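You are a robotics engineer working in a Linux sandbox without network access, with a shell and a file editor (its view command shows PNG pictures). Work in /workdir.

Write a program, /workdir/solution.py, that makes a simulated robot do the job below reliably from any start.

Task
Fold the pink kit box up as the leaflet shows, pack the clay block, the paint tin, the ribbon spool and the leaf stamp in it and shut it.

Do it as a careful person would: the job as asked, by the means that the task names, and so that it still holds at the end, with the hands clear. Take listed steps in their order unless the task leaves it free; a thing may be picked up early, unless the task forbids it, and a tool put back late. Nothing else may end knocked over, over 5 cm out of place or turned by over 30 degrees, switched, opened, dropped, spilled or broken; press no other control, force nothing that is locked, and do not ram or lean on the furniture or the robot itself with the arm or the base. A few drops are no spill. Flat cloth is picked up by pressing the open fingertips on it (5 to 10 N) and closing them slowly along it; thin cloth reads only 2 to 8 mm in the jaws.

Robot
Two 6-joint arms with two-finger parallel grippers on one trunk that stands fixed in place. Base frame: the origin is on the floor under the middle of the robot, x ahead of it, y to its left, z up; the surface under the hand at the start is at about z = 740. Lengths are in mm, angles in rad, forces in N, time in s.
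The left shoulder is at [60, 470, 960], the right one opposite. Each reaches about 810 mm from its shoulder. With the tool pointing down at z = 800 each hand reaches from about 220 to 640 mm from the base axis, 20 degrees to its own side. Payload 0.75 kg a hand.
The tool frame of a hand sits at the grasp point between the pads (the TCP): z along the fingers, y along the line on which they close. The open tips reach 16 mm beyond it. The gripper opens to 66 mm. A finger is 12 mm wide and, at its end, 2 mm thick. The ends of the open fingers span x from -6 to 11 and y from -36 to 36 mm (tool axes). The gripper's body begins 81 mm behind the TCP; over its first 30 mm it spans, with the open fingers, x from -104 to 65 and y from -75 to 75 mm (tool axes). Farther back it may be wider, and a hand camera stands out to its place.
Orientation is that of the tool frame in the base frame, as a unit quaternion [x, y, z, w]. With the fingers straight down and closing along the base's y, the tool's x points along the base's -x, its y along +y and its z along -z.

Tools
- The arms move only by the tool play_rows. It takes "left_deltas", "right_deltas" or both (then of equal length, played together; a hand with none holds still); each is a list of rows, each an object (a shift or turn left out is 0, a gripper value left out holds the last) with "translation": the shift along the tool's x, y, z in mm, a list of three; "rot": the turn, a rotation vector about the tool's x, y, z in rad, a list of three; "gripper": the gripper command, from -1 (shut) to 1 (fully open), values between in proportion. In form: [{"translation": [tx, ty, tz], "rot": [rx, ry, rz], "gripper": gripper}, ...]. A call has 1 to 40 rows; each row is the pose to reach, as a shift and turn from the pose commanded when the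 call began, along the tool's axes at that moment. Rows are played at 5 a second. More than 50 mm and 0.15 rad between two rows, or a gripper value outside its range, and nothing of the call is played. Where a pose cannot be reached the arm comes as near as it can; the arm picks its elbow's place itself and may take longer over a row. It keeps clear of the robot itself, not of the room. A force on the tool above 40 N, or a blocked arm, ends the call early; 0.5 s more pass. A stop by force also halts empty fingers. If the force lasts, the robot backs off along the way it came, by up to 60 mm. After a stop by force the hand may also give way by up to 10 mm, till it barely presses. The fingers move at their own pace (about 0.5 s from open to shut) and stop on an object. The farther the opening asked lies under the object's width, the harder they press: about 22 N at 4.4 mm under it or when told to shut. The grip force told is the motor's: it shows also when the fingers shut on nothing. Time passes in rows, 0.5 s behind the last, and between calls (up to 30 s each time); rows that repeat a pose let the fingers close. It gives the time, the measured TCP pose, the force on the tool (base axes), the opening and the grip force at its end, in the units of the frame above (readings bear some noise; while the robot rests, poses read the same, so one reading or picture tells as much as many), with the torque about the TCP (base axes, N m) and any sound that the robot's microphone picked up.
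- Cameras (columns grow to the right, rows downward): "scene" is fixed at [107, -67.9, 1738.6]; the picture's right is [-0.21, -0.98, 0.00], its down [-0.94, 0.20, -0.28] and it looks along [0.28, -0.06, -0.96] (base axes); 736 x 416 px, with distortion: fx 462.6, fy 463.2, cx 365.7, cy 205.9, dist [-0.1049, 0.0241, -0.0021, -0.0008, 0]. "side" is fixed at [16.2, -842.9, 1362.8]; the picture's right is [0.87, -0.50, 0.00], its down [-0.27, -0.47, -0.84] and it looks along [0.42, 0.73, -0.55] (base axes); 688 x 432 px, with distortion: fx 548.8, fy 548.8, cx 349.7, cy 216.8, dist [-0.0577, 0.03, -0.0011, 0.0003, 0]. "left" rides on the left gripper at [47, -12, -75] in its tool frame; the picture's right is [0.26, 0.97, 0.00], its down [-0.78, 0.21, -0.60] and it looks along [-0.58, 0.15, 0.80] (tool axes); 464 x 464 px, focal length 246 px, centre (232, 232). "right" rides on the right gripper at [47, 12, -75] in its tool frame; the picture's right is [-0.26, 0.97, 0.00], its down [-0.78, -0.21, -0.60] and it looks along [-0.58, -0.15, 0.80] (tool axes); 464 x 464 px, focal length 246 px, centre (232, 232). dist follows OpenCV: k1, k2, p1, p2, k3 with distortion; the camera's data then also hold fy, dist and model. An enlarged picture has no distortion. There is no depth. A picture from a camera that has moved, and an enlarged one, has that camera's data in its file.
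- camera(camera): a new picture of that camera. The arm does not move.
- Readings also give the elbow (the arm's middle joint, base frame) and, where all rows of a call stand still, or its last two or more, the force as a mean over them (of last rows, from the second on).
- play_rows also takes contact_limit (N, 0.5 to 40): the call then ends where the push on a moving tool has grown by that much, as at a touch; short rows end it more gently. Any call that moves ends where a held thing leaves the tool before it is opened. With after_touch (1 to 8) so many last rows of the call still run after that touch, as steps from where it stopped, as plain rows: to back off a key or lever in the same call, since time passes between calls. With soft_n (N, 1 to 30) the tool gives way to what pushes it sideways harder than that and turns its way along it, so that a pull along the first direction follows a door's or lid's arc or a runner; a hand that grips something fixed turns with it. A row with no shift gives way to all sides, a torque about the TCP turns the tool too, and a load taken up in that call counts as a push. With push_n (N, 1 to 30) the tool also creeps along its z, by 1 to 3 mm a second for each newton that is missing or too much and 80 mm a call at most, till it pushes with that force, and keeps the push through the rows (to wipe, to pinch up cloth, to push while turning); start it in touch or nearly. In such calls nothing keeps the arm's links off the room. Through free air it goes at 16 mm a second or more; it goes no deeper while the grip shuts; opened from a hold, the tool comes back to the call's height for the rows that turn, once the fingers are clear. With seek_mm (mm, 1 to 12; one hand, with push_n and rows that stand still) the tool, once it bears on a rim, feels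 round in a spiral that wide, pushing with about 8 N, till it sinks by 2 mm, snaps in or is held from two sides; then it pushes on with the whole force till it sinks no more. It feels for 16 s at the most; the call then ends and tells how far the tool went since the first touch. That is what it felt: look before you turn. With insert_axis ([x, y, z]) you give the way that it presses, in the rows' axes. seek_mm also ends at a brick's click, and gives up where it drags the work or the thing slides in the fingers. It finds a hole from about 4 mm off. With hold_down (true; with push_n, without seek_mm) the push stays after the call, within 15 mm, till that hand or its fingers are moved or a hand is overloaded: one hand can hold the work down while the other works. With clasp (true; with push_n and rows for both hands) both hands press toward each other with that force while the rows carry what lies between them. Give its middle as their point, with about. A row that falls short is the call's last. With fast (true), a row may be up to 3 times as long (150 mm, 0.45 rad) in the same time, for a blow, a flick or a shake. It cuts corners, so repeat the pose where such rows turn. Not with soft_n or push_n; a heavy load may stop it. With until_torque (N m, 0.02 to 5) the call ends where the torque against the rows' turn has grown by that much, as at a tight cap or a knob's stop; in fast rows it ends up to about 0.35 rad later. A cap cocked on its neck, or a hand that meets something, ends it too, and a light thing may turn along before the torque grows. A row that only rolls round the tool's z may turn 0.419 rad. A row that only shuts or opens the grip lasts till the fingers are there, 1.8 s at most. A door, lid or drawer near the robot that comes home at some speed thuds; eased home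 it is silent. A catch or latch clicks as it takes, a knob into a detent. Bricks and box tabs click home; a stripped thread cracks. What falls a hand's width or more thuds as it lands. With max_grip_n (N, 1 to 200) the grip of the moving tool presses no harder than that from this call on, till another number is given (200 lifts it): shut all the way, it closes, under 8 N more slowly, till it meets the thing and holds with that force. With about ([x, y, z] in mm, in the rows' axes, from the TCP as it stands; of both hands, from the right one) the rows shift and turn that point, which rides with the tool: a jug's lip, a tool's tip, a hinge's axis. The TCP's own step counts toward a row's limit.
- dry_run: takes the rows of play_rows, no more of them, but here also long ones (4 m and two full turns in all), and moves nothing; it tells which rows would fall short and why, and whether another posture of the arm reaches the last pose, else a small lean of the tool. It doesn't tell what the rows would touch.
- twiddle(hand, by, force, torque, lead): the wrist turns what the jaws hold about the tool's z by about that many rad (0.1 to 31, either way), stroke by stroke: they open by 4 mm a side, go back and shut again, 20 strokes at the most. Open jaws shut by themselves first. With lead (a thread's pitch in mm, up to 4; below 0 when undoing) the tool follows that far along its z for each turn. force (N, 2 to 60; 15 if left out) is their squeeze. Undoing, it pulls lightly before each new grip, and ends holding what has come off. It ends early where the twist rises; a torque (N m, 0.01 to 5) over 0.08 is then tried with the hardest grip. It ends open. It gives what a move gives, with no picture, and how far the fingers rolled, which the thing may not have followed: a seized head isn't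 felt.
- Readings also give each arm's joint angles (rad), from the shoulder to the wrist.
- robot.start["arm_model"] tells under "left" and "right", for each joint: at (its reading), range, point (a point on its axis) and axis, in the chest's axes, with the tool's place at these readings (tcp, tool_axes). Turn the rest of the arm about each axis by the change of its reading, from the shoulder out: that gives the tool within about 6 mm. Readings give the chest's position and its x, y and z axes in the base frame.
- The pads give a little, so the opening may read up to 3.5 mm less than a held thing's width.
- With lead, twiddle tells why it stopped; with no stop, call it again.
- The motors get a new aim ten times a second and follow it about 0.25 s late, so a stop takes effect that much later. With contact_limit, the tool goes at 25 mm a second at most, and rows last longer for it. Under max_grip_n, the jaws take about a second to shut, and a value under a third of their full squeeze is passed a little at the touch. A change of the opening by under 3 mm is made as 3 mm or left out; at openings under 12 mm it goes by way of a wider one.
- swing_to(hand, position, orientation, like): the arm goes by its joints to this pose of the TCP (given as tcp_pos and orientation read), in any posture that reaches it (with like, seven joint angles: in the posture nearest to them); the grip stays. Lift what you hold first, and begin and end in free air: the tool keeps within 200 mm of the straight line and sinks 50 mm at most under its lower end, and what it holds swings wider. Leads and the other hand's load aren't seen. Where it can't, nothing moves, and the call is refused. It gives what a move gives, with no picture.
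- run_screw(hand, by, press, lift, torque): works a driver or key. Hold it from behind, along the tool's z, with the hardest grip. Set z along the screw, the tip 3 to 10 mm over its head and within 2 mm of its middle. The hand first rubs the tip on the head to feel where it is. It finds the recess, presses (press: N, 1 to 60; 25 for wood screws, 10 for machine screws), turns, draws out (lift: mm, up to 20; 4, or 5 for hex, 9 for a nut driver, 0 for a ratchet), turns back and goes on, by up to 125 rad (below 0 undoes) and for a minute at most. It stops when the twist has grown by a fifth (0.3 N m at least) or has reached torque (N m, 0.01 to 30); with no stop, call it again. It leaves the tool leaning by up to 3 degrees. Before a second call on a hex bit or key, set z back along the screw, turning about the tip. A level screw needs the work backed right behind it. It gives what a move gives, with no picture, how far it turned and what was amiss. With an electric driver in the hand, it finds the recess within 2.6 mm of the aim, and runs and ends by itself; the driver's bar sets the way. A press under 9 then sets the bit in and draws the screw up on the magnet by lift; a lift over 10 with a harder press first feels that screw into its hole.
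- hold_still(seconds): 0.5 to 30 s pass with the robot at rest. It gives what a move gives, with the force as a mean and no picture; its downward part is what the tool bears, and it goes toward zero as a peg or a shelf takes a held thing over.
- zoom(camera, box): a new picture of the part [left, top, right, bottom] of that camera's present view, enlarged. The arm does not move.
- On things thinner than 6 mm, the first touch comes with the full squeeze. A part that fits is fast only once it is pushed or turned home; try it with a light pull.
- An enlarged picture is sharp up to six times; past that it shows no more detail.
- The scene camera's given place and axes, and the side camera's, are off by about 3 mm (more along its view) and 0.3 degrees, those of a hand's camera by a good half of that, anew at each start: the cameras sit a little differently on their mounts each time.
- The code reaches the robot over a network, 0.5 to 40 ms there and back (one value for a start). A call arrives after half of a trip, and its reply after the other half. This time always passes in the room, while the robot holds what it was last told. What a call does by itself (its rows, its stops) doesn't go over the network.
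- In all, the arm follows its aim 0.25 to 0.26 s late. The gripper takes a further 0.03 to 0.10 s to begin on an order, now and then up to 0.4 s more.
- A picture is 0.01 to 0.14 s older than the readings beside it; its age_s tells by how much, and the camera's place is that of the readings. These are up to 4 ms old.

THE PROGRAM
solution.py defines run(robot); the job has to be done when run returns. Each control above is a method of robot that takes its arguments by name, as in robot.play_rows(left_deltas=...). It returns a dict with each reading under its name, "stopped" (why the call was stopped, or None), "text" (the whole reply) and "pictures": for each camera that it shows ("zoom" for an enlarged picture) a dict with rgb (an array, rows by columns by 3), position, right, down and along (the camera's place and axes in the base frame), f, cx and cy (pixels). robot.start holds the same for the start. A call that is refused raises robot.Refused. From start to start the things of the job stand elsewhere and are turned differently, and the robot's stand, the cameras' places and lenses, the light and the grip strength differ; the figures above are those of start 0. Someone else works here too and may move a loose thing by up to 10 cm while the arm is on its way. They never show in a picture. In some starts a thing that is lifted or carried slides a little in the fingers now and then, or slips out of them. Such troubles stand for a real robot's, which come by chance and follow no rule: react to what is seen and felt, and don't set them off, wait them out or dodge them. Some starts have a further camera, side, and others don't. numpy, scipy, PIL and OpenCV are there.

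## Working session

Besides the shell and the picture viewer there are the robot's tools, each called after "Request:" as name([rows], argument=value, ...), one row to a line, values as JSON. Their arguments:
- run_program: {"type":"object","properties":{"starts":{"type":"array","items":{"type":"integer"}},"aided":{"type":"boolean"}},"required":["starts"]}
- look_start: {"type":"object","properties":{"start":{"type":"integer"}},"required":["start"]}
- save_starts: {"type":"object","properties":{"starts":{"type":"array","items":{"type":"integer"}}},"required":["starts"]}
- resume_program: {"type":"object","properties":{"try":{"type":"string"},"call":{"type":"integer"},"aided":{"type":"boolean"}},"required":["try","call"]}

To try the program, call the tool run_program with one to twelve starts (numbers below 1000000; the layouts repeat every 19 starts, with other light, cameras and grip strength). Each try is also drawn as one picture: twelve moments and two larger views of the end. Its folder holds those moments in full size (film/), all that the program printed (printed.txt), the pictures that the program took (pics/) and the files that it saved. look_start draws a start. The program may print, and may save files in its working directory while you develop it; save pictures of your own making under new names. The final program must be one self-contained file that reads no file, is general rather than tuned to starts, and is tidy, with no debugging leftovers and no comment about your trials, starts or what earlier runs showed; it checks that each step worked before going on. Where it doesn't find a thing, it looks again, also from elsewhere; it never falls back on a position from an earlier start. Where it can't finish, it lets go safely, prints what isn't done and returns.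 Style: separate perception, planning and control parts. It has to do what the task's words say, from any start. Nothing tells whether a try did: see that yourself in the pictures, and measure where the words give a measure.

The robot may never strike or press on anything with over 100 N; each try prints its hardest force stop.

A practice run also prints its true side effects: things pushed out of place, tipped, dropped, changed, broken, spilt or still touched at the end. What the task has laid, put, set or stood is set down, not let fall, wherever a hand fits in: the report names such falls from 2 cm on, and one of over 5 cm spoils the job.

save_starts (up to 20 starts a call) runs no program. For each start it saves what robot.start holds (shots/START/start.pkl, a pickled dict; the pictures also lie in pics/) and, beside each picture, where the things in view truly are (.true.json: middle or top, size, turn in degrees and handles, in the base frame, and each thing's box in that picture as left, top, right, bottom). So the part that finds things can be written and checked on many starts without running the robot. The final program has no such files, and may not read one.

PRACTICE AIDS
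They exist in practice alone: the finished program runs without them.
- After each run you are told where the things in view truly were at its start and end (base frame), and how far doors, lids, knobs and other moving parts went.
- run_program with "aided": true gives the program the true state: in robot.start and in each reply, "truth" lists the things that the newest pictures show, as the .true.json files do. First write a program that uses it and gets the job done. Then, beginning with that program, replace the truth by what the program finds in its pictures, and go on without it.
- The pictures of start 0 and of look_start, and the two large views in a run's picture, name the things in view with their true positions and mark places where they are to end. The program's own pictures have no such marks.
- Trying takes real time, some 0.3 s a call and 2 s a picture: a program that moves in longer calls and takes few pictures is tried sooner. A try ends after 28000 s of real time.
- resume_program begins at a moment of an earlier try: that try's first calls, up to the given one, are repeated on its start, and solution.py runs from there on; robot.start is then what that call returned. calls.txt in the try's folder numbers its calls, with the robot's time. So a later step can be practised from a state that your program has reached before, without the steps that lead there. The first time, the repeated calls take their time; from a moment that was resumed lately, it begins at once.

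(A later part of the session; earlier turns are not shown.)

```bash
cd /workdir && cat src/1_geometry.py src/4_control.py
```

```text
"""Fold the pink kit box, pack the four things in it and shut it.

Parts: geometry (arms, hands, box), perception, control, planning, the job.
Lengths are in mm and forces in N; hinge angles and leans are in degrees.
"""
import contextlib
import copy
import itertools
from collections import namedtuple
from functools import partial

import cv2
import numpy as np
from scipy import ndimage
from scipy.spatial import cKDTree
from scipy.spatial.distance import cdist
from scipy.spatial.transform import Rotation

# ======================================================================== geometry

UP = np.array([0.0, 0.0, 1.0])
NO_FORCE, NOTHING = np.zeros(3), np.zeros((0, 3))
TABLE_Z = 740.0
ALONG, ACROSS = np.array([[1.0, 1.0, 0.0], [1.0, -1.0, 0.0]]) / np.sqrt(2)  # the table's own axes
TABLE_EDGE, WALL = 145.0, 628.0  # across the table to its left edge, and along it to the wall behind
CHEST = 170.0                    # how far the robot's chest plate stands out over the table
LEAFLET_LEAN = np.radians(25)
HANDS = ("left", "right")
OTHER = {"left": "right", "right": "left"}


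class Trouble(Exception):
    """A step did not work."""


class NoRoom(Trouble):
    """No plan for a step is within reach and clear of things."""


class Slipped(Trouble):
    """What was between the fingers has left them."""


def unit(v):
    v = np.asarray(v, float)
    return v / np.linalg.norm(v)


def spin(rotvec):
    return cv2.Rodrigues(np.asarray(rotvec, float))[0]


def turn(axis, degrees):
    return spin(np.asarray(axis, float) * np.radians(degrees))


def rotvec(R):
    return Rotation.from_matrix(R).as_rotvec()


def heading(degrees):
    return np.array([np.cos(np.radians(degrees)), np.sin(np.radians(degrees)), 0.0])


def steps(first, last, most):
    """Evenly spaced values after `first` up to `last`, at most `most` apart."""
    return np.linspace(first, last, max(1, int(np.ceil(abs(last - first) / most))) + 1)[1:]


def on_table(along, across, height=0.0):
    return along * ALONG + across * ACROSS + (TABLE_Z + height) * UP


# ---- arms: shoulder swivel, shoulder, elbow and a three-axis wrist

SHOULDER = {"left": np.array([60.0, 470.0, 960.0]), "right": np.array([60.0, -470.0, 960.0])}
MIRROR = {"left": -1.0, "right": 1.0}
UPPER_ARM = np.array([59.55, 0.0, 300.0])
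FOREARM, WRIST_TO_TCP = 300.0, 200.0
TOOL_IN_FLANGE = np.array([[0.0, 0.0, 1.0], [0.0, 1.0, 0.0], [-1.0, 0.0, 0.0]])
JOINT_LOW = np.array([-3.0, -1.75, 0.45, -2.6, 0.2, -2.95])
JOINT_HIGH = np.array([3.0, 1.17, 3.0, 2.6, 2.1, 2.95])
TIP = np.array([3.0, 0.0, 16.0])  # midway between the fingertips, in tool axes
OPEN = 66.0

Posture = namedtuple("Posture", "tcp R jacobian elbow wrist")


def forward(hand, q):
    m, shoulder = MIRROR[hand], SHOULDER[hand]
    R1 = spin([0, 0, m * q[0]])
    R2 = R1 @ spin([0, q[1], 0])
    R3 = R2 @ spin([0, q[2] - np.pi / 2, 0])
    R4 = R3 @ spin([m * q[3], 0, 0])
    R5 = R4 @ spin([0, q[4], 0])
    R = R5 @ spin([m * q[5], 0, 0]) @ TOOL_IN_FLANGE
    elbow = shoulder + R2 @ UPPER_ARM
    wrist = elbow + FOREARM * R3[:, 0]
    tcp = wrist + WRIST_TO_TCP * R[:, 2]
    axes = np.array([m * UP, R1[:, 1], R1[:, 1], m * R3[:, 0], R4[:, 1], m * R5[:, 0]])
    arms = tcp - np.array([shoulder, shoulder, elbow, wrist, wrist, wrist])
    return Posture(tcp, R, np.vstack([np.cross(axes, arms).T, axes.T]), elbow, wrist)


def inverse(hand, tcp, R):
    """The elbow-up joint angles for a pose of the tool, or None beyond reach."""
    m, upper = MIRROR[hand], np.linalg.norm(UPPER_ARM)
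    bend = np.arctan2(UPPER_ARM[0], UPPER_ARM[2])
    d = tcp - WRIST_TO_TCP * R[:, 2] - SHOULDER[hand]
    span, swivel = np.linalg.norm(d), np.arctan2(d[1], d[0])
    if not 50 < span < upper + FOREARM:
        return None
    q2 = (np.arctan2(np.hypot(d[0], d[1]), d[2]) - bend
          - np.arccos((upper ** 2 + span ** 2 - FOREARM ** 2) / (2 * upper * span)))
    q3 = np.pi + bend - np.arccos((upper ** 2 + FOREARM ** 2 - span ** 2) / (2 * upper * FOREARM))
    M = (spin([0, 0, swivel]) @ spin([0, q2 + q3 - np.pi / 2, 0])).T @ R @ TOOL_IN_FLANGE.T
    return np.array([m * swivel, q2, q3, m * np.arctan2(M[1, 0], -M[2, 0]),
                     np.arccos(np.clip(M[0, 0], -1, 1)), m * np.arctan2(M[0, 1], M[0, 2])])


def comfortable(q):
    return q is not None and bool(np.all(q > JOINT_LOW) and np.all(q < JOINT_HIGH))


def tool_axes(closing, pitch=0.0, lean=0.0, flip=1):
    """A hand whose fingers close along the level direction `closing`.

    Pitch makes the fingers point that way, lean tips them about the closing line,
    and flip chooses the side of the hand camera.
    """
    side = np.cross(closing, UP)
    y = turn(side, pitch) @ closing
    z = turn(y, lean) @ turn(side, pitch) @ -UP
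    return np.column_stack([np.cross(flip * y, z), flip * y, z])


# ---- the hand and forearm as spheres (x, y, z, radius), for keeping clear of things

FINGER_BALLS = np.array([[3, 1.5, 12, 4], [3, 4, 0, 7], [2, 8, -18, 12], [13, 14, -42, 14],
                         [-13, 14, -42, 14], [14, 14, -62, 14], [-14, 14, -62, 14]], float)
BODY_BALLS = np.array([[0, -54, -90, 25], [0, -20, -92, 28], [0, 20, -92, 28], [0, 54, -90, 25],
                       [47, 0, -84, 22], [-45, 0, -112, 24], [-82, 0, -115, 30],
                       [0, 0, -125, 40], [0, 0, -165, 38], [0, 0, -200, 42]], float)
FINGER_HULL = np.array([(x, y, z) for xs, ys, z in (((-5, 11), (-2, 4), 18), ((-28, 28), (-2, 27), -47), ((-28, 28), (-2, 27), -62))
                        for x in xs for y in ys], float)


def balls(hand, q, gap):
    """Centres and radii of the spheres; the fingers' come first."""
    posture = forward(hand, q)
    finger = FINGER_BALLS + [0, gap / 2, 0, 0]
    local = np.vstack([finger, finger * [1, -1, 1, 1], BODY_BALLS])
    forearm = np.linspace(posture.wrist, posture.elbow, 7)[1:]
    return (np.vstack([posture.tcp + local[:, :3] @ posture.R.T, forearm]),
            np.r_[local[:, 3], np.full(len(forearm), 38.0)])


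# ---- the box. In its own axes u runs to the front wall and v to the left of that.

CARD = 2.8
SIGN = {"+": 1, "-": -1}  # marks the panels on the left and on the right
Panel = namedtuple("Panel", "parent hinge outward outline")


def box_panels():
    def across(half):
        return half + [(u, -v) for u, v in half[::-1]]

    def panel(parent, hinge, outward, outline):
        return Panel(parent, np.array([*hinge, CARD / 2]), np.array([*outward, 0.0]), np.array(outline, float))

    panels = {
        "base": panel(None, (0, 0), (1, 0), across([(91.5, 86.5), (-91.5, 86.5)])),
        "front": panel("base", (91.5, 0), (1, 0), across([(140, 88), (98, 88), (91.5, 86.5)])),
        "top": panel("front", (140, 0), (1, 0), across([(147, 84.5), (140, 84.5)])),
        "inner": panel("top", (147, 0), (1, 0), across([(193, 29.5), (196, 31.5), (196, 62), (193, 64),
                                                        (193, 81), (147, 84)])),
        "back": panel("base", (-91.5, 0), (-1, 0), across([(-91.5, 86.5), (-140, 86.5)])),
        "lid": panel("back", (-140, 0), (-1, 0), across([(-140, 83), (-312.5, 83)])),
        "flap": panel("lid", (-312.5, 0), (-1, 0), across([(-312.5, 80), (-352.5, 68)])),
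    }
    pairs = [
        ("side", "base", (0, 86.5), (0, 1), [(-88.5, 86.5), (88.5, 86.5), (88.5, 134.5), (-88.5, 134.5)]),
        ("front ear", "side", (88.5, 110), (1, 0),
         [(88.5, 90), (148.5, 90), (148.5, 123), (128, 133), (88.5, 133)]),
        ("back ear", "side", (-88.5, 110), (-1, 0),
         [(-88.5, 90), (-88.5, 133), (-123.5, 133), (-143.5, 123), (-143.5, 90)]),
        ("wing", "lid", (-226, 82.5), (0, 1), [(-146, 82.5), (-147, 91), (-152, 99), (-162, 108), (-176, 117),
                                               (-190, 123.5), (-290, 124), (-306, 82.5)]),
    ]
    for (name, parent, hinge, outward, outline), (mark, sign) in itertools.product(pairs, SIGN.items()):
        panels[name + mark] = panel(parent + mark if parent == "side" else parent, np.multiply(hinge, (1, sign)),
                                    np.multiply(outward, (1, sign)), np.multiply(outline, (1, sign)))
    return panels


PANELS = box_panels()


class Box:
    """Where the box lies and how far each crease is bent."""

    def __init__(self, x, y, yaw, angles=None):
        self.x, self.y, self.yaw = x, y, yaw
        self.angles = {name: 0.0 for name in PANELS} | (angles or {})
        self.R = turn(UP, yaw)
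        self.origin = np.array([x, y, TABLE_Z])
        self.u, self.v = self.R[:, 0], self.R[:, 1]

    def bent(self, angles):
        return Box(self.x, self.y, self.yaw, self.angles | angles)

    def moved(self, x, y, yaw):
        return Box(x, y, yaw, self.angles)

    def at(self, u, v, z=0.0):
        return self.origin + self.R @ [u, v, z]

    def local(self, points):
        return (points - self.origin) @ self.R

    def frames(self):
        """For each panel (R, t), which take a point of the flat blank to the room."""
        frames = {}
        for name, panel in PANELS.items():
            R, t = frames.get(panel.parent, (self.R, self.origin))
            bend = turn([panel.outward[1], -panel.outward[0], 0], self.angles[name])
            frames[name] = (R @ bend, t + R @ (panel.hinge - bend @ panel.hinge))
        return frames

    def outlines(self):
        return {name: np.c_[PANELS[name].outline, np.full(len(PANELS[name].outline), CARD / 2)] @ R.T + t
                for name, (R, t) in self.frames().items()}

    def crease(self, name):
        """The middle of a panel's hinge, the way out of it when flat, and the way that it folds."""
        panel = PANELS[name]
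        R, t = self.frames()[panel.parent]
        return R @ panel.hinge + t, R @ panel.outward, R[:, 2]

    def floor(self, point):
        """The level on which a thing lies here: the card or the table."""
        cloud = self.cloud()
        flat = cloud[cloud[:, 2] < TABLE_Z + CARD]
        return TABLE_Z + CARD * (cdist([point[:2]], flat[:, :2]).min() < 8)

    def room_left(self, thing):
        """How far a thing stays inside the part of the tray that the lid's wings and flap leave free."""
        u, v, _ = self.local(thing.cloud()).T
        return min(u.min() + 87, 73 - u.max(), 80 - np.abs(v).max())

    def cloud(self):
        return np.vstack([SURFACES[name] @ R.T + t for name, (R, t) in self.frames().items()])


def box_on_table(along, across, yaw, folds=None):
    return Box(*on_table(along, across)[:2], yaw, folds)


def twist_to(box, goal):
    return (goal.yaw - box.yaw + 180) % 360 - 180


def between(box, goal, part):
    return box.moved(*(box.origin + part * (goal.origin - box.origin))[:2], box.yaw + part * twist_to(box, goal))


def surface_samples(outline, spacing=9.0):
    low, high = outline.min(0), outline.max(0)
    grid = itertools.product(*(np.r_[a, steps(a, b, spacing)] for a, b in zip(low, high)))
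    polygon = outline.astype(np.float32)
    return np.array([(u, v, CARD / 2) for u, v in grid if cv2.pointPolygonTest(polygon, (u, v), True) > -4])


SURFACES = {name: surface_samples(panel.outline) for name, panel in PANELS.items()}

# ---- the things to pack: size, the grip that each takes, and its top as patches of colour.
# A patch is (shape, length, width, sideways offset, colour as a multiple of the table's).

WHITE, BLUE, YELLOW = (2.3, 2.0, 2.3), (0.72, 0.8, 1.4), (2.4, 1.7, 0.3)
Kind = namedtuple("Kind", "size round grip patches")
KINDS = {
    "clay block": Kind((75, 50, 18), False, 6, [("box", 75, 50, 0, WHITE), ("box", 75, 9, 20.5, BLUE)]),
    "paint tin": Kind((46, 46, 19), True, 12, [("oval", 46, 46, 0, BLUE), ("oval", 35, 35, 0, WHITE)]),
    "ribbon spool": Kind((52, 52, 18), True, 8, [("oval", 52, 52, 0, WHITE), ("oval", 48, 48, 0, YELLOW)]),
    "leaf stamp": Kind((50, 34, 19), False, 12, [("box", 50, 34, 0, (2.0, 1.55, 1.3)),
                                                 ("oval", 37, 20, 0, (0.9, 1.2, 0.85))]),
}


class Thing(namedtuple("Thing", "name foot yaw")):
    """One of the things to pack; foot is the middle of its underside."""

    @property
    def kind(self):
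        return KINDS[self.name]

    @property
    def radius(self):
        length, width, _ = self.kind.size
        return (length if self.kind.round else np.hypot(length, width)) / 2

    def cloud(self):
        length, width, height = self.kind.size
        angles = np.linspace(0, 2 * np.pi, 32, endpoint=False)
        rim = np.c_[np.cos(angles), np.sin(angles)]
        if not self.kind.round:
            rim /= np.abs(rim).max(1, keepdims=True)
        local = np.vstack([np.c_[rim * scale * [length / 2, width / 2], np.full(len(rim), z)]
                           for scale, z in ((1, 3), (1, height / 2), (1, height), (0.5, height))])
        return self.foot + local @ turn(UP, self.yaw).T

# ========================================================================= control

STIFFNESS = np.array([190, 350, 280, 65, 120, 50.0])  # of the joints, N m / rad
BRACING = 0.5                                        # the share of a push that the other hand takes
LOAD_FRICTION = 0.7                                  # the share of a load by which a lifting shoulder's friction grows
MOST_LEAD = 15.0                                     # how far a hand aims beyond its way at the most
ROW_SHIFT, ROW_TURN = 42.0, 0.13                     # the most that one row moves

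# A place for the fingertips, with the force that they are to exert there, the row length on the way
# to it, the directions in which they must truly get there, those in which they feel for the work,
# and the folds that the hand's camera must show there. A Row is the same in joint angles.
Way = namedtuple("Way", "tip R gap push step firm feel folds", defaults=(NO_FORCE, ROW_SHIFT, (), (), None))
EVERY_WAY = tuple(np.eye(3))
Row = namedtuple("Row", "q gap push planted", defaults=(False,))


def friction_band(q):
    """How far each joint's command must lead it, when moving back and when moving forth."""
    reach = UPPER_ARM[0] * np.cos(q[1]) + UPPER_ARM[2] * np.sin(q[1]) + FOREARM * np.sin(q[1] + q[2])
    return (np.array([-4, -9 - 0.077 * reach, -16, -5, -6.5, -6]) / 1000,
            np.array([3, -4, 3.5, 5, 6.5, 6]) / 1000)


class Arm:
    """One arm: its readings, their errors, and the commands that make up for soft joints."""

    def __init__(self, hand, belief, reply):
        self.hand, self.belief = hand, belief
        self.read(reply)
        self.aim = Row(self.q, OPEN, NO_FORCE)
        self.lose_track()

    def read(self, reply):
        self.q = np.delete(reply[self.hand + "_joint angles"], 2)
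        self.tcp = np.array(reply[self.hand + "_tcp_pos"])
        self.R = Rotation.from_quat(reply[self.hand + "_orientation"]).as_matrix()
        self.gap = reply[self.hand + "_finger_gap"]

    def lose_track(self):
        """A stop has set the command to about where the arm reads."""
        self.loaded, self.lead = self.q, np.zeros(6)
        self.aim = Row(self.q, self.aim.gap, NO_FORCE)
        self.tracked = False

    def corrected(self, q, tcp, R):
        error = self.belief.hand_error(self.hand, q)
        R = spin(error[3:]) @ R
        return tcp + error[:3] + R @ TIP, R

    @property
    def tip(self):
        """Where the fingertips truly are."""
        return self.corrected(self.q, self.tcp, self.R)[0]

    @property
    def goal(self):
        """Where the fingertips were last sent."""
        return Way(*self.corrected(self.aim.q, *forward(self.hand, self.aim.q)[:2]), self.aim.gap, self.aim.push)

    def joints(self, tip, R):
        """The joint readings at which the hand truly has this pose."""
        q = inverse(self.hand, tip - R @ TIP, R)
        for _ in range(2):
            if q is not None:
                error = self.belief.hand_error(self.hand, q)
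                q = inverse(self.hand, tip - R @ TIP - error[:3], spin(-error[3:]) @ R)
        if q is None:
            raise Trouble(f"the {self.hand} hand cannot reach {np.round(tip)}")
        return q

    def spheres(self, rows):
        """Centres and radii of the spheres that hold the hand and forearm, for each row."""
        faults = self.belief.mean[self.belief.index[self.hand]]
        centres, radii = zip(*(balls(self.hand, row.q + faults[:6], row.gap) for row in rows))
        return np.array(centres) + faults[8:11], np.array(radii)

    def line(self, ways, start=None):
        """Rows that lead the fingertips along straight lines through the ways."""
        rows, last = [], start or self.goal
        for way in ways:
            twist = rotvec(last.R.T @ way.R)
            count = int(max(1, np.ceil(np.linalg.norm(way.tip - last.tip) / way.step),
                            np.ceil(np.linalg.norm(twist) / ROW_TURN), np.ceil(abs(way.gap - last.gap) / 22),
                            np.ceil(np.linalg.norm(way.push - last.push) / 5)))
            for part in np.arange(1, count + 1) / count:
                q = self.joints(last.tip + part * (way.tip - last.tip), last.R @ spin(part * twist))
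                rows.append(Row(q, last.gap + part * (way.gap - last.gap), last.push + part * (way.push - last.push)))
            last = way
        return rows

    def sweep(self, start, end, gap):
        """Rows that turn all joints evenly from one posture to another."""
        poses = [forward(self.hand, q) for q in np.linspace(start, end, 9)]
        pace = max(max(np.linalg.norm(b.tcp - a.tcp) / ROW_SHIFT, np.linalg.norm(rotvec(a.R.T @ b.R)) / ROW_TURN)
                   for a, b in zip(poses, poses[1:]))
        return [Row(q, gap, NO_FORCE) for q in np.linspace(start, end, int(8 * pace) + 2)[1:]]

    def commands(self, rows):
        """Joint commands, with the gap as a seventh value, led by what friction and the push will cost."""
        commands = [np.r_[self.loaded + self.lead, self.aim.gap]]
        for row in rows:
            posture = forward(self.hand, row.q)
            wrench = np.r_[row.push, np.cross(posture.R @ TIP, row.push)]
            loaded = row.q + posture.jacobian.T @ wrench / 1000 / STIFFNESS
            low, high = friction_band(row.q)
            low[1] = min(low[1] + LOAD_FRICTION * (loaded[1] - row.q[1]), high[1] - 0.01)
            moving = np.clip((loaded - self.loaded) / 0.002, -1, 1) * (not row.planted)
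            self.lead = np.clip(self.lead + np.abs(moving) * (np.where(moving > 0, high, low) - self.lead), low, high)
            self.aim, self.loaded = row, loaded
            commands.append(np.r_[loaded + self.lead, row.gap])
        return np.array(commands)

    def strides(self, commands):
        """The step between each two commands, as a share of the longest row allowed."""
        poses = [forward(self.hand, command) for command in commands]
        return [max(np.linalg.norm(b.tcp - a.tcp) / 48, np.linalg.norm(rotvec(a.R.T @ b.R)) / 0.144)
                for a, b in zip(poses, poses[1:])]

    def deltas(self, commands):
        """All commands after the first, as rows for play_rows."""
        origin, *poses = (forward(self.hand, command) for command in commands)
        return [{"translation": (origin.R.T @ (pose.tcp - origin.tcp)).tolist(),
                 "rot": rotvec(origin.R.T @ pose.R).tolist(),
                 "gripper": float(np.clip(2 * command[6] / OPEN - 1, -1, 1))}
                for pose, command in zip(poses, commands[1:])]


class Rig:
    """Both arms and the cameras."""

    def __init__(self, robot, belief):
        self.robot = robot
        self.arms = {hand: Arm(hand, belief, robot.start) for hand in HANDS}
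        self.clicks = 0

    def take(self, reply):
        self.clicks += sum(line.count("click") for line in reply["text"].splitlines() if line.startswith("heard"))
        for arm in self.arms.values():
            arm.read(reply)
        return reply

    def play(self, paths, **options):
        """Play rows for one hand or both."""
        count = max(map(len, paths.values()))
        commands = {hand: self.arms[hand].commands(rows + rows[-1:] * (count - len(rows)))
                    for hand, rows in paths.items()}
        splits = np.ceil(np.max([self.arms[hand].strides(commands[hand]) for hand in paths], 0) + 1e-6)
        moments = np.concatenate([[0]] + [steps(i, i + 1, 1 / split + 1e-9) for i, split in enumerate(splits)])
        for first in range(0, len(moments) - 1, 40):
            deltas = {hand + "_deltas": self.arms[hand].deltas(np.column_stack(
                [np.interp(moments[first:first + 41], range(count + 1), column) for column in commands[hand].T]))
                for hand in paths}
            try:
                reply = self.take(self.robot.play_rows(**deltas, **options))
                fault = reply["stopped"] or ("out of reach" in reply["text"] and "a pose was out of reach")
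            except self.robot.Refused as refusal:
                fault = str(refusal)
            if fault:
                for hand in paths:
                    self.arms[hand].lose_track()
                raise (Slipped if "left the tool" in fault else Trouble)(f"a move ended early: {fault}")

    def move(self, ways, **options):
        """Lead the fingertips of one hand or both along straight lines."""
        self.play({hand: self.arms[hand].line(path) for hand, path in ways.items()}, **options)

    def stroke(self, hand, ways, holder=None, shows=None):
        """One hand makes a stroke while the other, if it holds the work down, braces against it.

        The hand aims beyond its firm ways by as much as it takes to get there.
        shows(shot, folds) judges the pictures that are taken on the way.
        """
        arm, bracing = self.arms[hand], self.arms[holder or OTHER[hand]]
        hold, held_at = bracing.aim._replace(push=bracing.aim.push * UP, planted=True), bracing.tip
        lead, beyond = np.zeros(3), np.zeros(3)

        def send(path):
            rows = arm.line([way._replace(tip=way.tip + beyond + lead * bool(way.firm)) for way in path])
            holding = [hold._replace(push=hold.push - BRACING * row.push * [1, 1, 0]) for row in rows]
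            self.play({hand: rows, holder: holding} if holder else {hand: rows})

        while ways:
            count = next((i + 1 for i, way in enumerate(ways) if way.firm or way.feel or way.folds), len(ways))
            path, last, ways = ways[:count], ways[count - 1], ways[count:]
            lead = lead * (count == 1)
            for _ in range(3):
                try:
                    send(path)
                except Slipped:
                    if count > 1:
                        raise
                    continue
                miss = last.tip + beyond + (bracing.tip - held_at) * [1, 1, 0] - arm.tip
                miss = sum((axis * (miss @ axis) for axis in last.firm), np.zeros(3))
                lead, path = np.clip(lead + 0.6 * np.clip(miss, -8, 8), -MOST_LEAD, MOST_LEAD), [last]
                if np.linalg.norm(miss) < (4 if ways and ways[0].firm else 2.5):
                    break
            for direction in last.feel:
                beyond, held_at = direction * np.clip((arm.tip - last.tip) @ direction, 0, 7), bracing.tip
            if last.folds and not shows(self.shoot(hand), last.folds):
                raise Trouble(f"the card did not follow the {hand} hand")

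    def rest(self, seconds):
        self.take(self.robot.hold_still(seconds=seconds))

    def lift_off(self, *hands, gap=None):
        """The hands ease off, open to the gap if one is given, and rise from the work."""
        paths = {}
        for hand in hands:
            arm = self.arms[hand]
            there = arm.goal._replace(tip=arm.tip, push=NO_FORCE)
            opened = there._replace(gap=gap or there.gap)
            rise = max(TABLE_Z + 74 - there.tip[2], 20) * UP
            paths[hand] = [there, opened, opened, opened._replace(tip=there.tip + rise, step=20)]
        self.move(paths, max_grip_n=200)

    def regain_track(self, hand):
        """Give the arm an absolute command, from which later rows can be reckoned. Needs free air."""
        arm = self.arms[hand]
        low, high = friction_band(arm.q)
        q = arm.q + (low + high) / 2
        pose = forward(hand, q)
        self.take(self.robot.swing_to(hand=hand, position=pose.tcp.tolist(),
                                      orientation=Rotation.from_matrix(pose.R).as_quat().tolist(),
                                      like=np.insert(q, 2, 0.0).tolist()))
        arm.lead = np.clip(q - arm.q, low, high)
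        arm.loaded = q - arm.lead
        arm.aim, arm.tracked = Row(arm.loaded, arm.aim.gap, NO_FORCE), True

    def shoot(self, camera):
        view = View(self.robot.camera(camera=camera)["pictures"][camera])
        if camera not in HANDS:
            return Shot(camera, view, None, view.origin)
        arm = self.arms[camera]
        for side in (1, -1):
            view.hide(arm.tcp + ((FINGER_HULL + [0, arm.gap / 2, 0]) * [1, side, 1]) @ arm.R.T)
        return Shot(camera, view, arm.q, arm.tcp)
```

```bash
cd /workdir && cat src/6_job.py
```

```text
# ========================================================================= the job

ATTEMPTS = 4
MOST_LAG = 13  # how far the hand may stay behind while the lid is not stuck
SETTING_TIME = 20  # s for which the lid is held shut, so that its creases set
GAP_SLACK = 6  # how far the opening may read from the width of a thing that is held
ROLLED = TRAY | {"top": 75, "inner": 104}
UNROLLED = [WALLS_UP | {"front": 49, "top": 55, "inner": 34}, WALLS_UP | {"front": 44, "top": 20, "inner": 8}]

# act() does a step once. outcomes are the folds that it may leave, the wanted ones first, and
# done() tells whether it is finished. The folds in `settles` are then known without looking.
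Step = namedtuple("Step", "task act outcomes done attempts settles", defaults=(ATTEMPTS, {}))


class Job:
    def __init__(self, robot):
        self.scene = Scene()
        self.rig = Rig(robot, self.scene.belief)
        self.arms = self.rig.arms
        self.back_raised = False

    @property
    def box(self):
        return self.scene.box

    def steps(self):
        """The leaflet's steps, with the packing before the last."""
        def fold(task, place, work, name, angles, least, **more):
            return Step(task, partial(self.fold, place, work), [{name: angle} for angle in angles],
                        lambda: self.box.angles[name] > least, **more)

        def back_ear(task, place, mark):
            name = "back ear" + mark
            return fold(task, place, back_ear_work(mark), name, (92, 30), 60, settles={name: 92})

        lifts = variants(lid_lift_ways, (-250, -235), (25, 15), ["right"], last=60)
        return [
            fold("raising the right-hand wall", SIDES_PLACE, side_work("-"), "side-", (64, 8, 35), 52),
            fold("raising the left-hand wall", SIDES_PLACE, side_work("+"), "side+", (64, 8, 35), 52),
            fold("folding the right-hand front ear", SIDES_PLACE, front_ear_work("-"), "front ear-", (70, 35), 55),
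            fold("folding the left-hand front ear", SIDES_PLACE, front_ear_work("+"), "front ear+", (70, 35), 55),
            fold("raising the front wall", FRONT_PLACE, front_work(), "front", (44, 8), 30),
            Step("rolling the front wall over", self.lock_front, [ROLLED] + UNROLLED, self.tray_locked, 7, TRAY),
            back_ear("folding the right-hand back ear", FRONT_PLACE, "-"),
            back_ear("folding the left-hand back ear", BACK_PLACE, "+"),
            fold("folding the left-hand wing", BACK_PLACE, wing_work("+"), "wing+", (88, 8, 50), 83),
            fold("folding the right-hand wing", BACK_PLACE, wing_work("-"), "wing-", (88, 8, 50), 83),
            fold("folding the flap", BACK_PLACE, flap_work(), "flap", (76, 8, 45), 68),
            Step("lifting the lid", partial(self.fold, PACK_PLACE, lid_work(lifts, 60)),
                 [{"back": LIFTED_REST, "lid": -2}], lambda: self.box.angles["back"] + self.box.angles["lid"] > 6),
            Step("raising the back wall", self.raise_back, [{"back": BACK_REST, "lid": -2}], lambda: self.back_raised),
            Step("packing the things", self.pack_next, [], lambda: not self.unpacked(), 14),
            Step("shutting the lid", self.shut_lid,
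                 [{"back": back, "lid": lid} for back, lid in ((88, 92), (85, 68), (80, 45), (45, 30), (BACK_REST, 0))],
                 lambda: self.box.angles["back"] + self.box.angles["lid"] > 174),
        ]

    def begin(self):
        for hand in HANDS:
            self.rig.regain_track(hand)
        self.survey()
        self.calibrate()

    def carry_out(self, step):
        """Do a step, look whether it worked, and do it again if not."""
        for _ in range(step.attempts):
            unchanged = [{name: self.box.angles[name] for name in folds} for folds in step.outcomes[:1]]
            guesses = step.outcomes + unchanged
            try:
                step.act()
            except Trouble as trouble:
                print(f"{step.task}: {trouble}")
                guesses = unchanged + step.outcomes
                self.let_go()
            self.review(guesses)
            if step.done():
                for name, angle in step.settles.items():
                    self.scene.belief.reset(name, angle, 0.4)
                return
        raise Trouble(f"{step.task} did not work")

    # ---- looking

    def survey(self, guesses=()):
        """With the hands out of the way, look at the whole table."""
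        self.go_home(*HANDS)
        for _ in range(3):
            self.scene.belief.loosen("box", [3, 3, 1.5])
            if self.scene.take_in(self.rig.shoot("scene"), [{}, *guesses]):
                return
        raise Trouble("the box is not to be seen")

    def review(self, guesses):
        """See which of the guesses about the folds is right: first from close by, then from above."""
        near = [hand for hand in HANDS if not self.at_home(hand)]
        if near:
            self.scene.belief.loosen("box", [4, 4, 2])
            self.scene.belief.choose([self.rig.shoot(hand) for hand in near], guesses or [{}])
        self.survey(guesses)

    def sight(self, hand):
        """A hand takes a close look at the box, which has to lie where it was seen."""
        if not self.scene.belief.observe(self.rig.shoot(hand)).good:
            raise Trouble(f"the {hand} hand does not see the box where it lay")

    def look_from(self, strokes):
        """The corrected shot from the best of these vantages, or None if none is free."""
        for plan in feasible(self.arms, strokes, None, self.room())[:1]:
            self.approach(plan.stroke)
            shot = self.rig.shoot(plan.stroke.hand)
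            self.scene.belief.observe(shot)
            return self.scene.belief.corrected(shot)
        return None

    def calibrate(self):
        """Each hand looks at the blank from several sides, which shows the faults of its readings."""
        for hand in HANDS:
            points = [self.box.at(*spot) for spot in ((130, 0), (60, 60), (60, -60), (0, -90))]
            for facing in (-100, -35, 35, 100):
                self.look_from(vantages(hand, points, facing))
            self.survey()

    def search(self, names):
        """The hands look over the table, part by part, till these things are found."""
        for hand, along, across in (("right", 280, 480), ("left", 480, 240), ("right", 100, 500),
                                    ("left", 450, 390), ("left", 300, 260), ("right", 0, 420)):
            if all(name in self.scene.things for name in names):
                return
            point = on_table(along, across)
            view = self.look_from([stroke for facing in range(-135, 136, 45) for stroke in vantages(hand, [point], facing)])
            if view:
                self.scene.note_things(view, point, 130)
            self.survey()
        if any(name not in self.scene.things for name in names):
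            raise Trouble("the " + " or the ".join(names) + " is not to be found")

    # ---- moving the hands

    def room(self, without=None):
        return Room(np.vstack([self.scene.obstacles(without), standing(self.box.cloud())]))

    def travel(self, hand, goal, load=None):
        arm, other, room = self.arms[hand], self.arms[OTHER[hand]], self.room(without=load)
        if not arm.tracked:
            self.rig.regain_track(hand)
        target = arm.spheres([Row(arm.joints(goal.tip, goal.R), goal.gap, NO_FORCE)])
        rows = apart(target, other.spheres([other.aim])) > 0 and route(arm, goal, room, other, bool(load))
        if not rows and goal is not HOME[hand]:
            self.go_home(other.hand)
            rows = route(arm, goal, room, other, bool(load))
        if not rows:
            raise NoRoom(f"the {hand} hand finds no free way")
        self.rig.play({hand: rows})

    def at_home(self, hand):
        return np.linalg.norm(self.arms[hand].goal.tip - HOME[hand].tip) < 25

    def go_home(self, *hands):
        """If one hand is in the other's way, it goes first."""
        for hand in hands[:-1]:
            with contextlib.suppress(NoRoom):
                self.go_home(hand)
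        for hand in reversed(hands):
            if not self.at_home(hand):
                self.travel(hand, HOME[hand])

    def approach(self, *strokes):
        """Bring each hand to the start of its stroke."""
        goals = {stroke.hand: stroke.ways(self.box)[0] for stroke in strokes}
        for _ in range(2):
            for hand, goal in goals.items():
                now = self.arms[hand].goal
                if np.linalg.norm(now.tip - goal.tip) > 1 or np.abs(now.R - goal.R).max() > 0.02:
                    self.travel(hand, goal)

    def let_go(self):
        """Both hands open a little and rise, the one that holds the work down last."""
        for arm in sorted(self.arms.values(), key=lambda arm: -arm.aim.push[2]):
            if not self.at_home(arm.hand):
                with contextlib.suppress(Trouble):
                    self.rig.lift_off(arm.hand, gap=np.clip(arm.gap + 12, 28, OPEN))

    # ---- moving the things

    def transfer(self, name, targets):
        """Take a thing and set it down on one of the targets, or on the way to one."""
        take, grip, target = plan_transfer(self.arms, self.scene.things[name], targets, self.box, self.scene.obstacles(name))
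        thing, box = self.pick_up(name, take, grip), self.box
        try:
            self.travel(take.hand, putting_ways(target, grip)[0], load=name)
            if target.foot[2] > TABLE_Z:
                self.sight(take.hand)
                target = target._replace(foot=self.box.at(*box.local(target.foot)))
        except Slipped:
            raise
        except Trouble:
            target = thing
            self.travel(take.hand, putting_ways(target, grip)[0], load=name)
        self.rig.move({take.hand: putting_ways(target, grip)})
        self.rig.move({take.hand: leaving_ways(target, grip)}, max_grip_n=200)
        self.scene.note(target)

    def pick_up(self, name, take, grip):
        """Gives the thing as it lay."""
        hand, arm, thing = take.hand, self.arms[take.hand], self.scene.things[name]
        self.travel(hand, take.ways(thing)[0])
        seen, likeness = find_thing(self.scene.belief.corrected(self.rig.shoot(hand)), name, thing.foot, 25, thing.foot[2])
        twist = 0 if thing.kind.round else (seen.yaw - thing.yaw + 90) % 180 - 90
        if likeness < 0.6 or abs(twist) > 12 or np.linalg.norm(seen.foot - thing.foot) > 18:
            raise Trouble(f"the {name} is not where it was seen")
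        thing = seen._replace(yaw=thing.yaw + twist)
        self.scene.note(thing)
        ways = take.ways(thing)
        self.rig.move({hand: ways})
        self.rig.play({hand: [arm.aim._replace(gap=0)] * 4}, max_grip_n=thing.kind.grip)
        if abs(arm.gap - grip_width(thing, grip)) > GAP_SLACK:
            raise Trouble(f"the {name} is not in the grip")
        self.rig.move({hand: [ways[-1]._replace(tip=ways[-1].tip + 30 * UP, gap=0, step=15)]})
        return thing

    def unpacked(self):
        return [name for name in KINDS if name not in self.scene.packed]

    def pack_next(self):
        name = self.unpacked()[0]
        self.search([name])
        if not lies_at(self.box, PACK_PLACE.box, 20, 8):
            self.bring(PACK_PLACE, around(PACK_PLACE, self.box)[0])
        self.transfer(name, packing_spots(self.scene.things[name], self.box, self.scene.obstacles(name)))

    def clear_the_way(self, place, goal):
        """Set aside the things that lie where the box is going to be moved or folded."""
        self.search(list(KINDS))
        for _ in range(12):
            swept = swept_by(self.box, goal, place)
            in_the_way = [thing for thing in self.scene.loose.values() if gaps_to(swept, thing.cloud()).min() < SWEEP_MARGIN]
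            if not in_the_way:
                return
            thing = min(in_the_way, key=lambda thing: thing.foot @ ACROSS)
            try:
                self.transfer(thing.name, parking_spots(thing, swept, self.scene.obstacles(thing.name)))
            except NoRoom:
                raise
            except Trouble as trouble:
                print(f"setting the {thing.name} aside: {trouble}")
                self.let_go()
            self.survey()
        raise Trouble("the things would not be got out of the way")

    # ---- moving the box

    def bring(self, place, goal):
        for _ in range(4):
            self.clear_the_way(place, goal)
            if self.tray_locked():
                self.tow(goal)
            else:
                self.slide(goal)
            self.survey()
            if lies_at(self.box, goal, 10, 4):
                return
        raise Trouble("the box would not be moved into place")

    def slide(self, goal):
        """Both hands press on the flat card and slide it."""
        strokes = plan_slide(self.arms, self.box, goal, self.room())
        self.approach(*strokes)
        self.sight("left")
        paths = {stroke.hand: stroke.ways(self.box) for stroke in strokes}
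        self.rig.move({hand: ways[:3] for hand, ways in paths.items()})
        self.scene.expect(goal, 20)
        self.rig.move(dragged({hand: ways[2:] for hand, ways in paths.items()}))
        self.rig.lift_off(*HANDS)

    def tow(self, goal):
        """One hand takes the tray by its front wall and draws it along."""
        strokes = [towing(stroke, goal) for stroke in variants(wall_grip_ways, (20, 0, 40, -20, 55, -40))]
        stroke = best(feasible(self.arms, strokes, self.box, Room(self.scene.obstacles())))
        self.approach(stroke)
        self.sight(stroke.hand)
        ways = [way._replace(step=min(way.step, 20)) for way in stroke.ways(self.box)]
        self.scene.expect(goal, 8)
        self.rig.move({stroke.hand: ways})
        self.rig.lift_off(stroke.hand, gap=34)

    # ---- folding

    def get_ready(self, place, work):
        """Bring the box to where there is room for some work, and the hands over it. Gives their strokes."""
        pair = None
        if lies_at(self.box, place.box, 22, 8):
            self.clear_the_way(place, self.box)
            with contextlib.suppress(NoRoom):
                pair = pair_up(self.arms, work, self.box, self.scene.obstacles())
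        if not pair:
            self.bring(place, plan_place(self.arms, work, place, self.box, self.scene.leaflet))
            pair = pair_up(self.arms, work, self.box, self.scene.obstacles())
        self.approach(*reversed(pair))
        self.sight(pair[0].hand)
        return pair

    def fold(self, place, work):
        """One hand holds the card down while the other makes its stroke."""
        stroke, hold = self.get_ready(place, work)
        self.rig.move({hold.hand: hold.ways(self.box)})
        self.rig.stroke(stroke.hand, stroke.ways(self.box), hold.hand, self.scene.shows)
        self.rig.lift_off(hold.hand)

    def tray_locked(self):
        return self.rig.clicks > 0

    def lock_front(self):
        """Roll the front wall over the ears; once it is rolled, press its tabs home."""
        if min(self.box.angles[name] for name in ("front", "side+", "side-")) > 78:
            self.seat_tabs()
            return
        roll, prop = self.get_ready(FRONT_PLACE, roll_work())
        self.sight(prop.hand)
        self.rig.move({prop.hand: prop.ways(self.box)})
        self.rig.stroke(roll.hand, roll.ways(self.box), prop.hand)
        self.rig.lift_off(roll.hand, gap=30)
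        self.rig.lift_off(prop.hand, gap=54)

    def seat_tabs(self):
        """Pinch the rolled wall's foot and press on its top, till both tabs have clicked."""
        for u, alongs in ((87, (30, 0, -30)), (85, (-40, -20, 0)), (89, (40, 20, 0))):
            for strokes in (variants(pinch_ways, alongs), variants(seat_ways, alongs, (0, 12, -12, 24, -24), u=u)):
                stroke = best(feasible(self.arms, strokes, self.box, Room(self.scene.obstacles(), self.box.cloud())))
                self.approach(stroke)
                self.sight(stroke.hand)
                self.rig.stroke(stroke.hand, stroke.ways(self.box))
                if self.rig.clicks > 1:
                    return

    def raise_back(self):
        self.fold(PACK_PLACE, lid_work(lid_pushes(back_ways), 90))
        self.back_raised = True

    def shut_lid(self):
        """One hand pushes the lid over, while the other holds the tray and guides the flap into it."""
        push, guide = self.get_ready(PACK_PLACE, shut_work())
        self.sight(guide.hand)
        pushing, guiding = push.ways(self.box), guide.ways(self.box)
        self.rig.stroke(guide.hand, guiding[:-2])
        self.rig.stroke(push.hand, pushing[:-14])
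        for way in pushing[-14:-4]:
            self.rig.stroke(push.hand, [way])
            if np.linalg.norm(self.arms[push.hand].tip - way.tip) > MOST_LAG:
                raise Trouble("the lid does not go down")
        self.rig.stroke(guide.hand, guiding[-2:])
        self.rig.stroke(push.hand, pushing[-4:-3])
        self.rig.rest(SETTING_TIME)
        self.rig.stroke(push.hand, pushing[-3:])


def run(robot):
    job = Job(robot)
    steps_left = job.steps()
    try:
        job.begin()
        while steps_left:
            job.carry_out(steps_left[0])
            del steps_left[0]
        print("The box is folded, packed and shut.")
    except Trouble as trouble:
        print(f"Stopped: {trouble}. Not done: {', '.join(step.task for step in steps_left)}.")
        job.let_go()
        with contextlib.suppress(Trouble):
            job.go_home(*HANDS)
```

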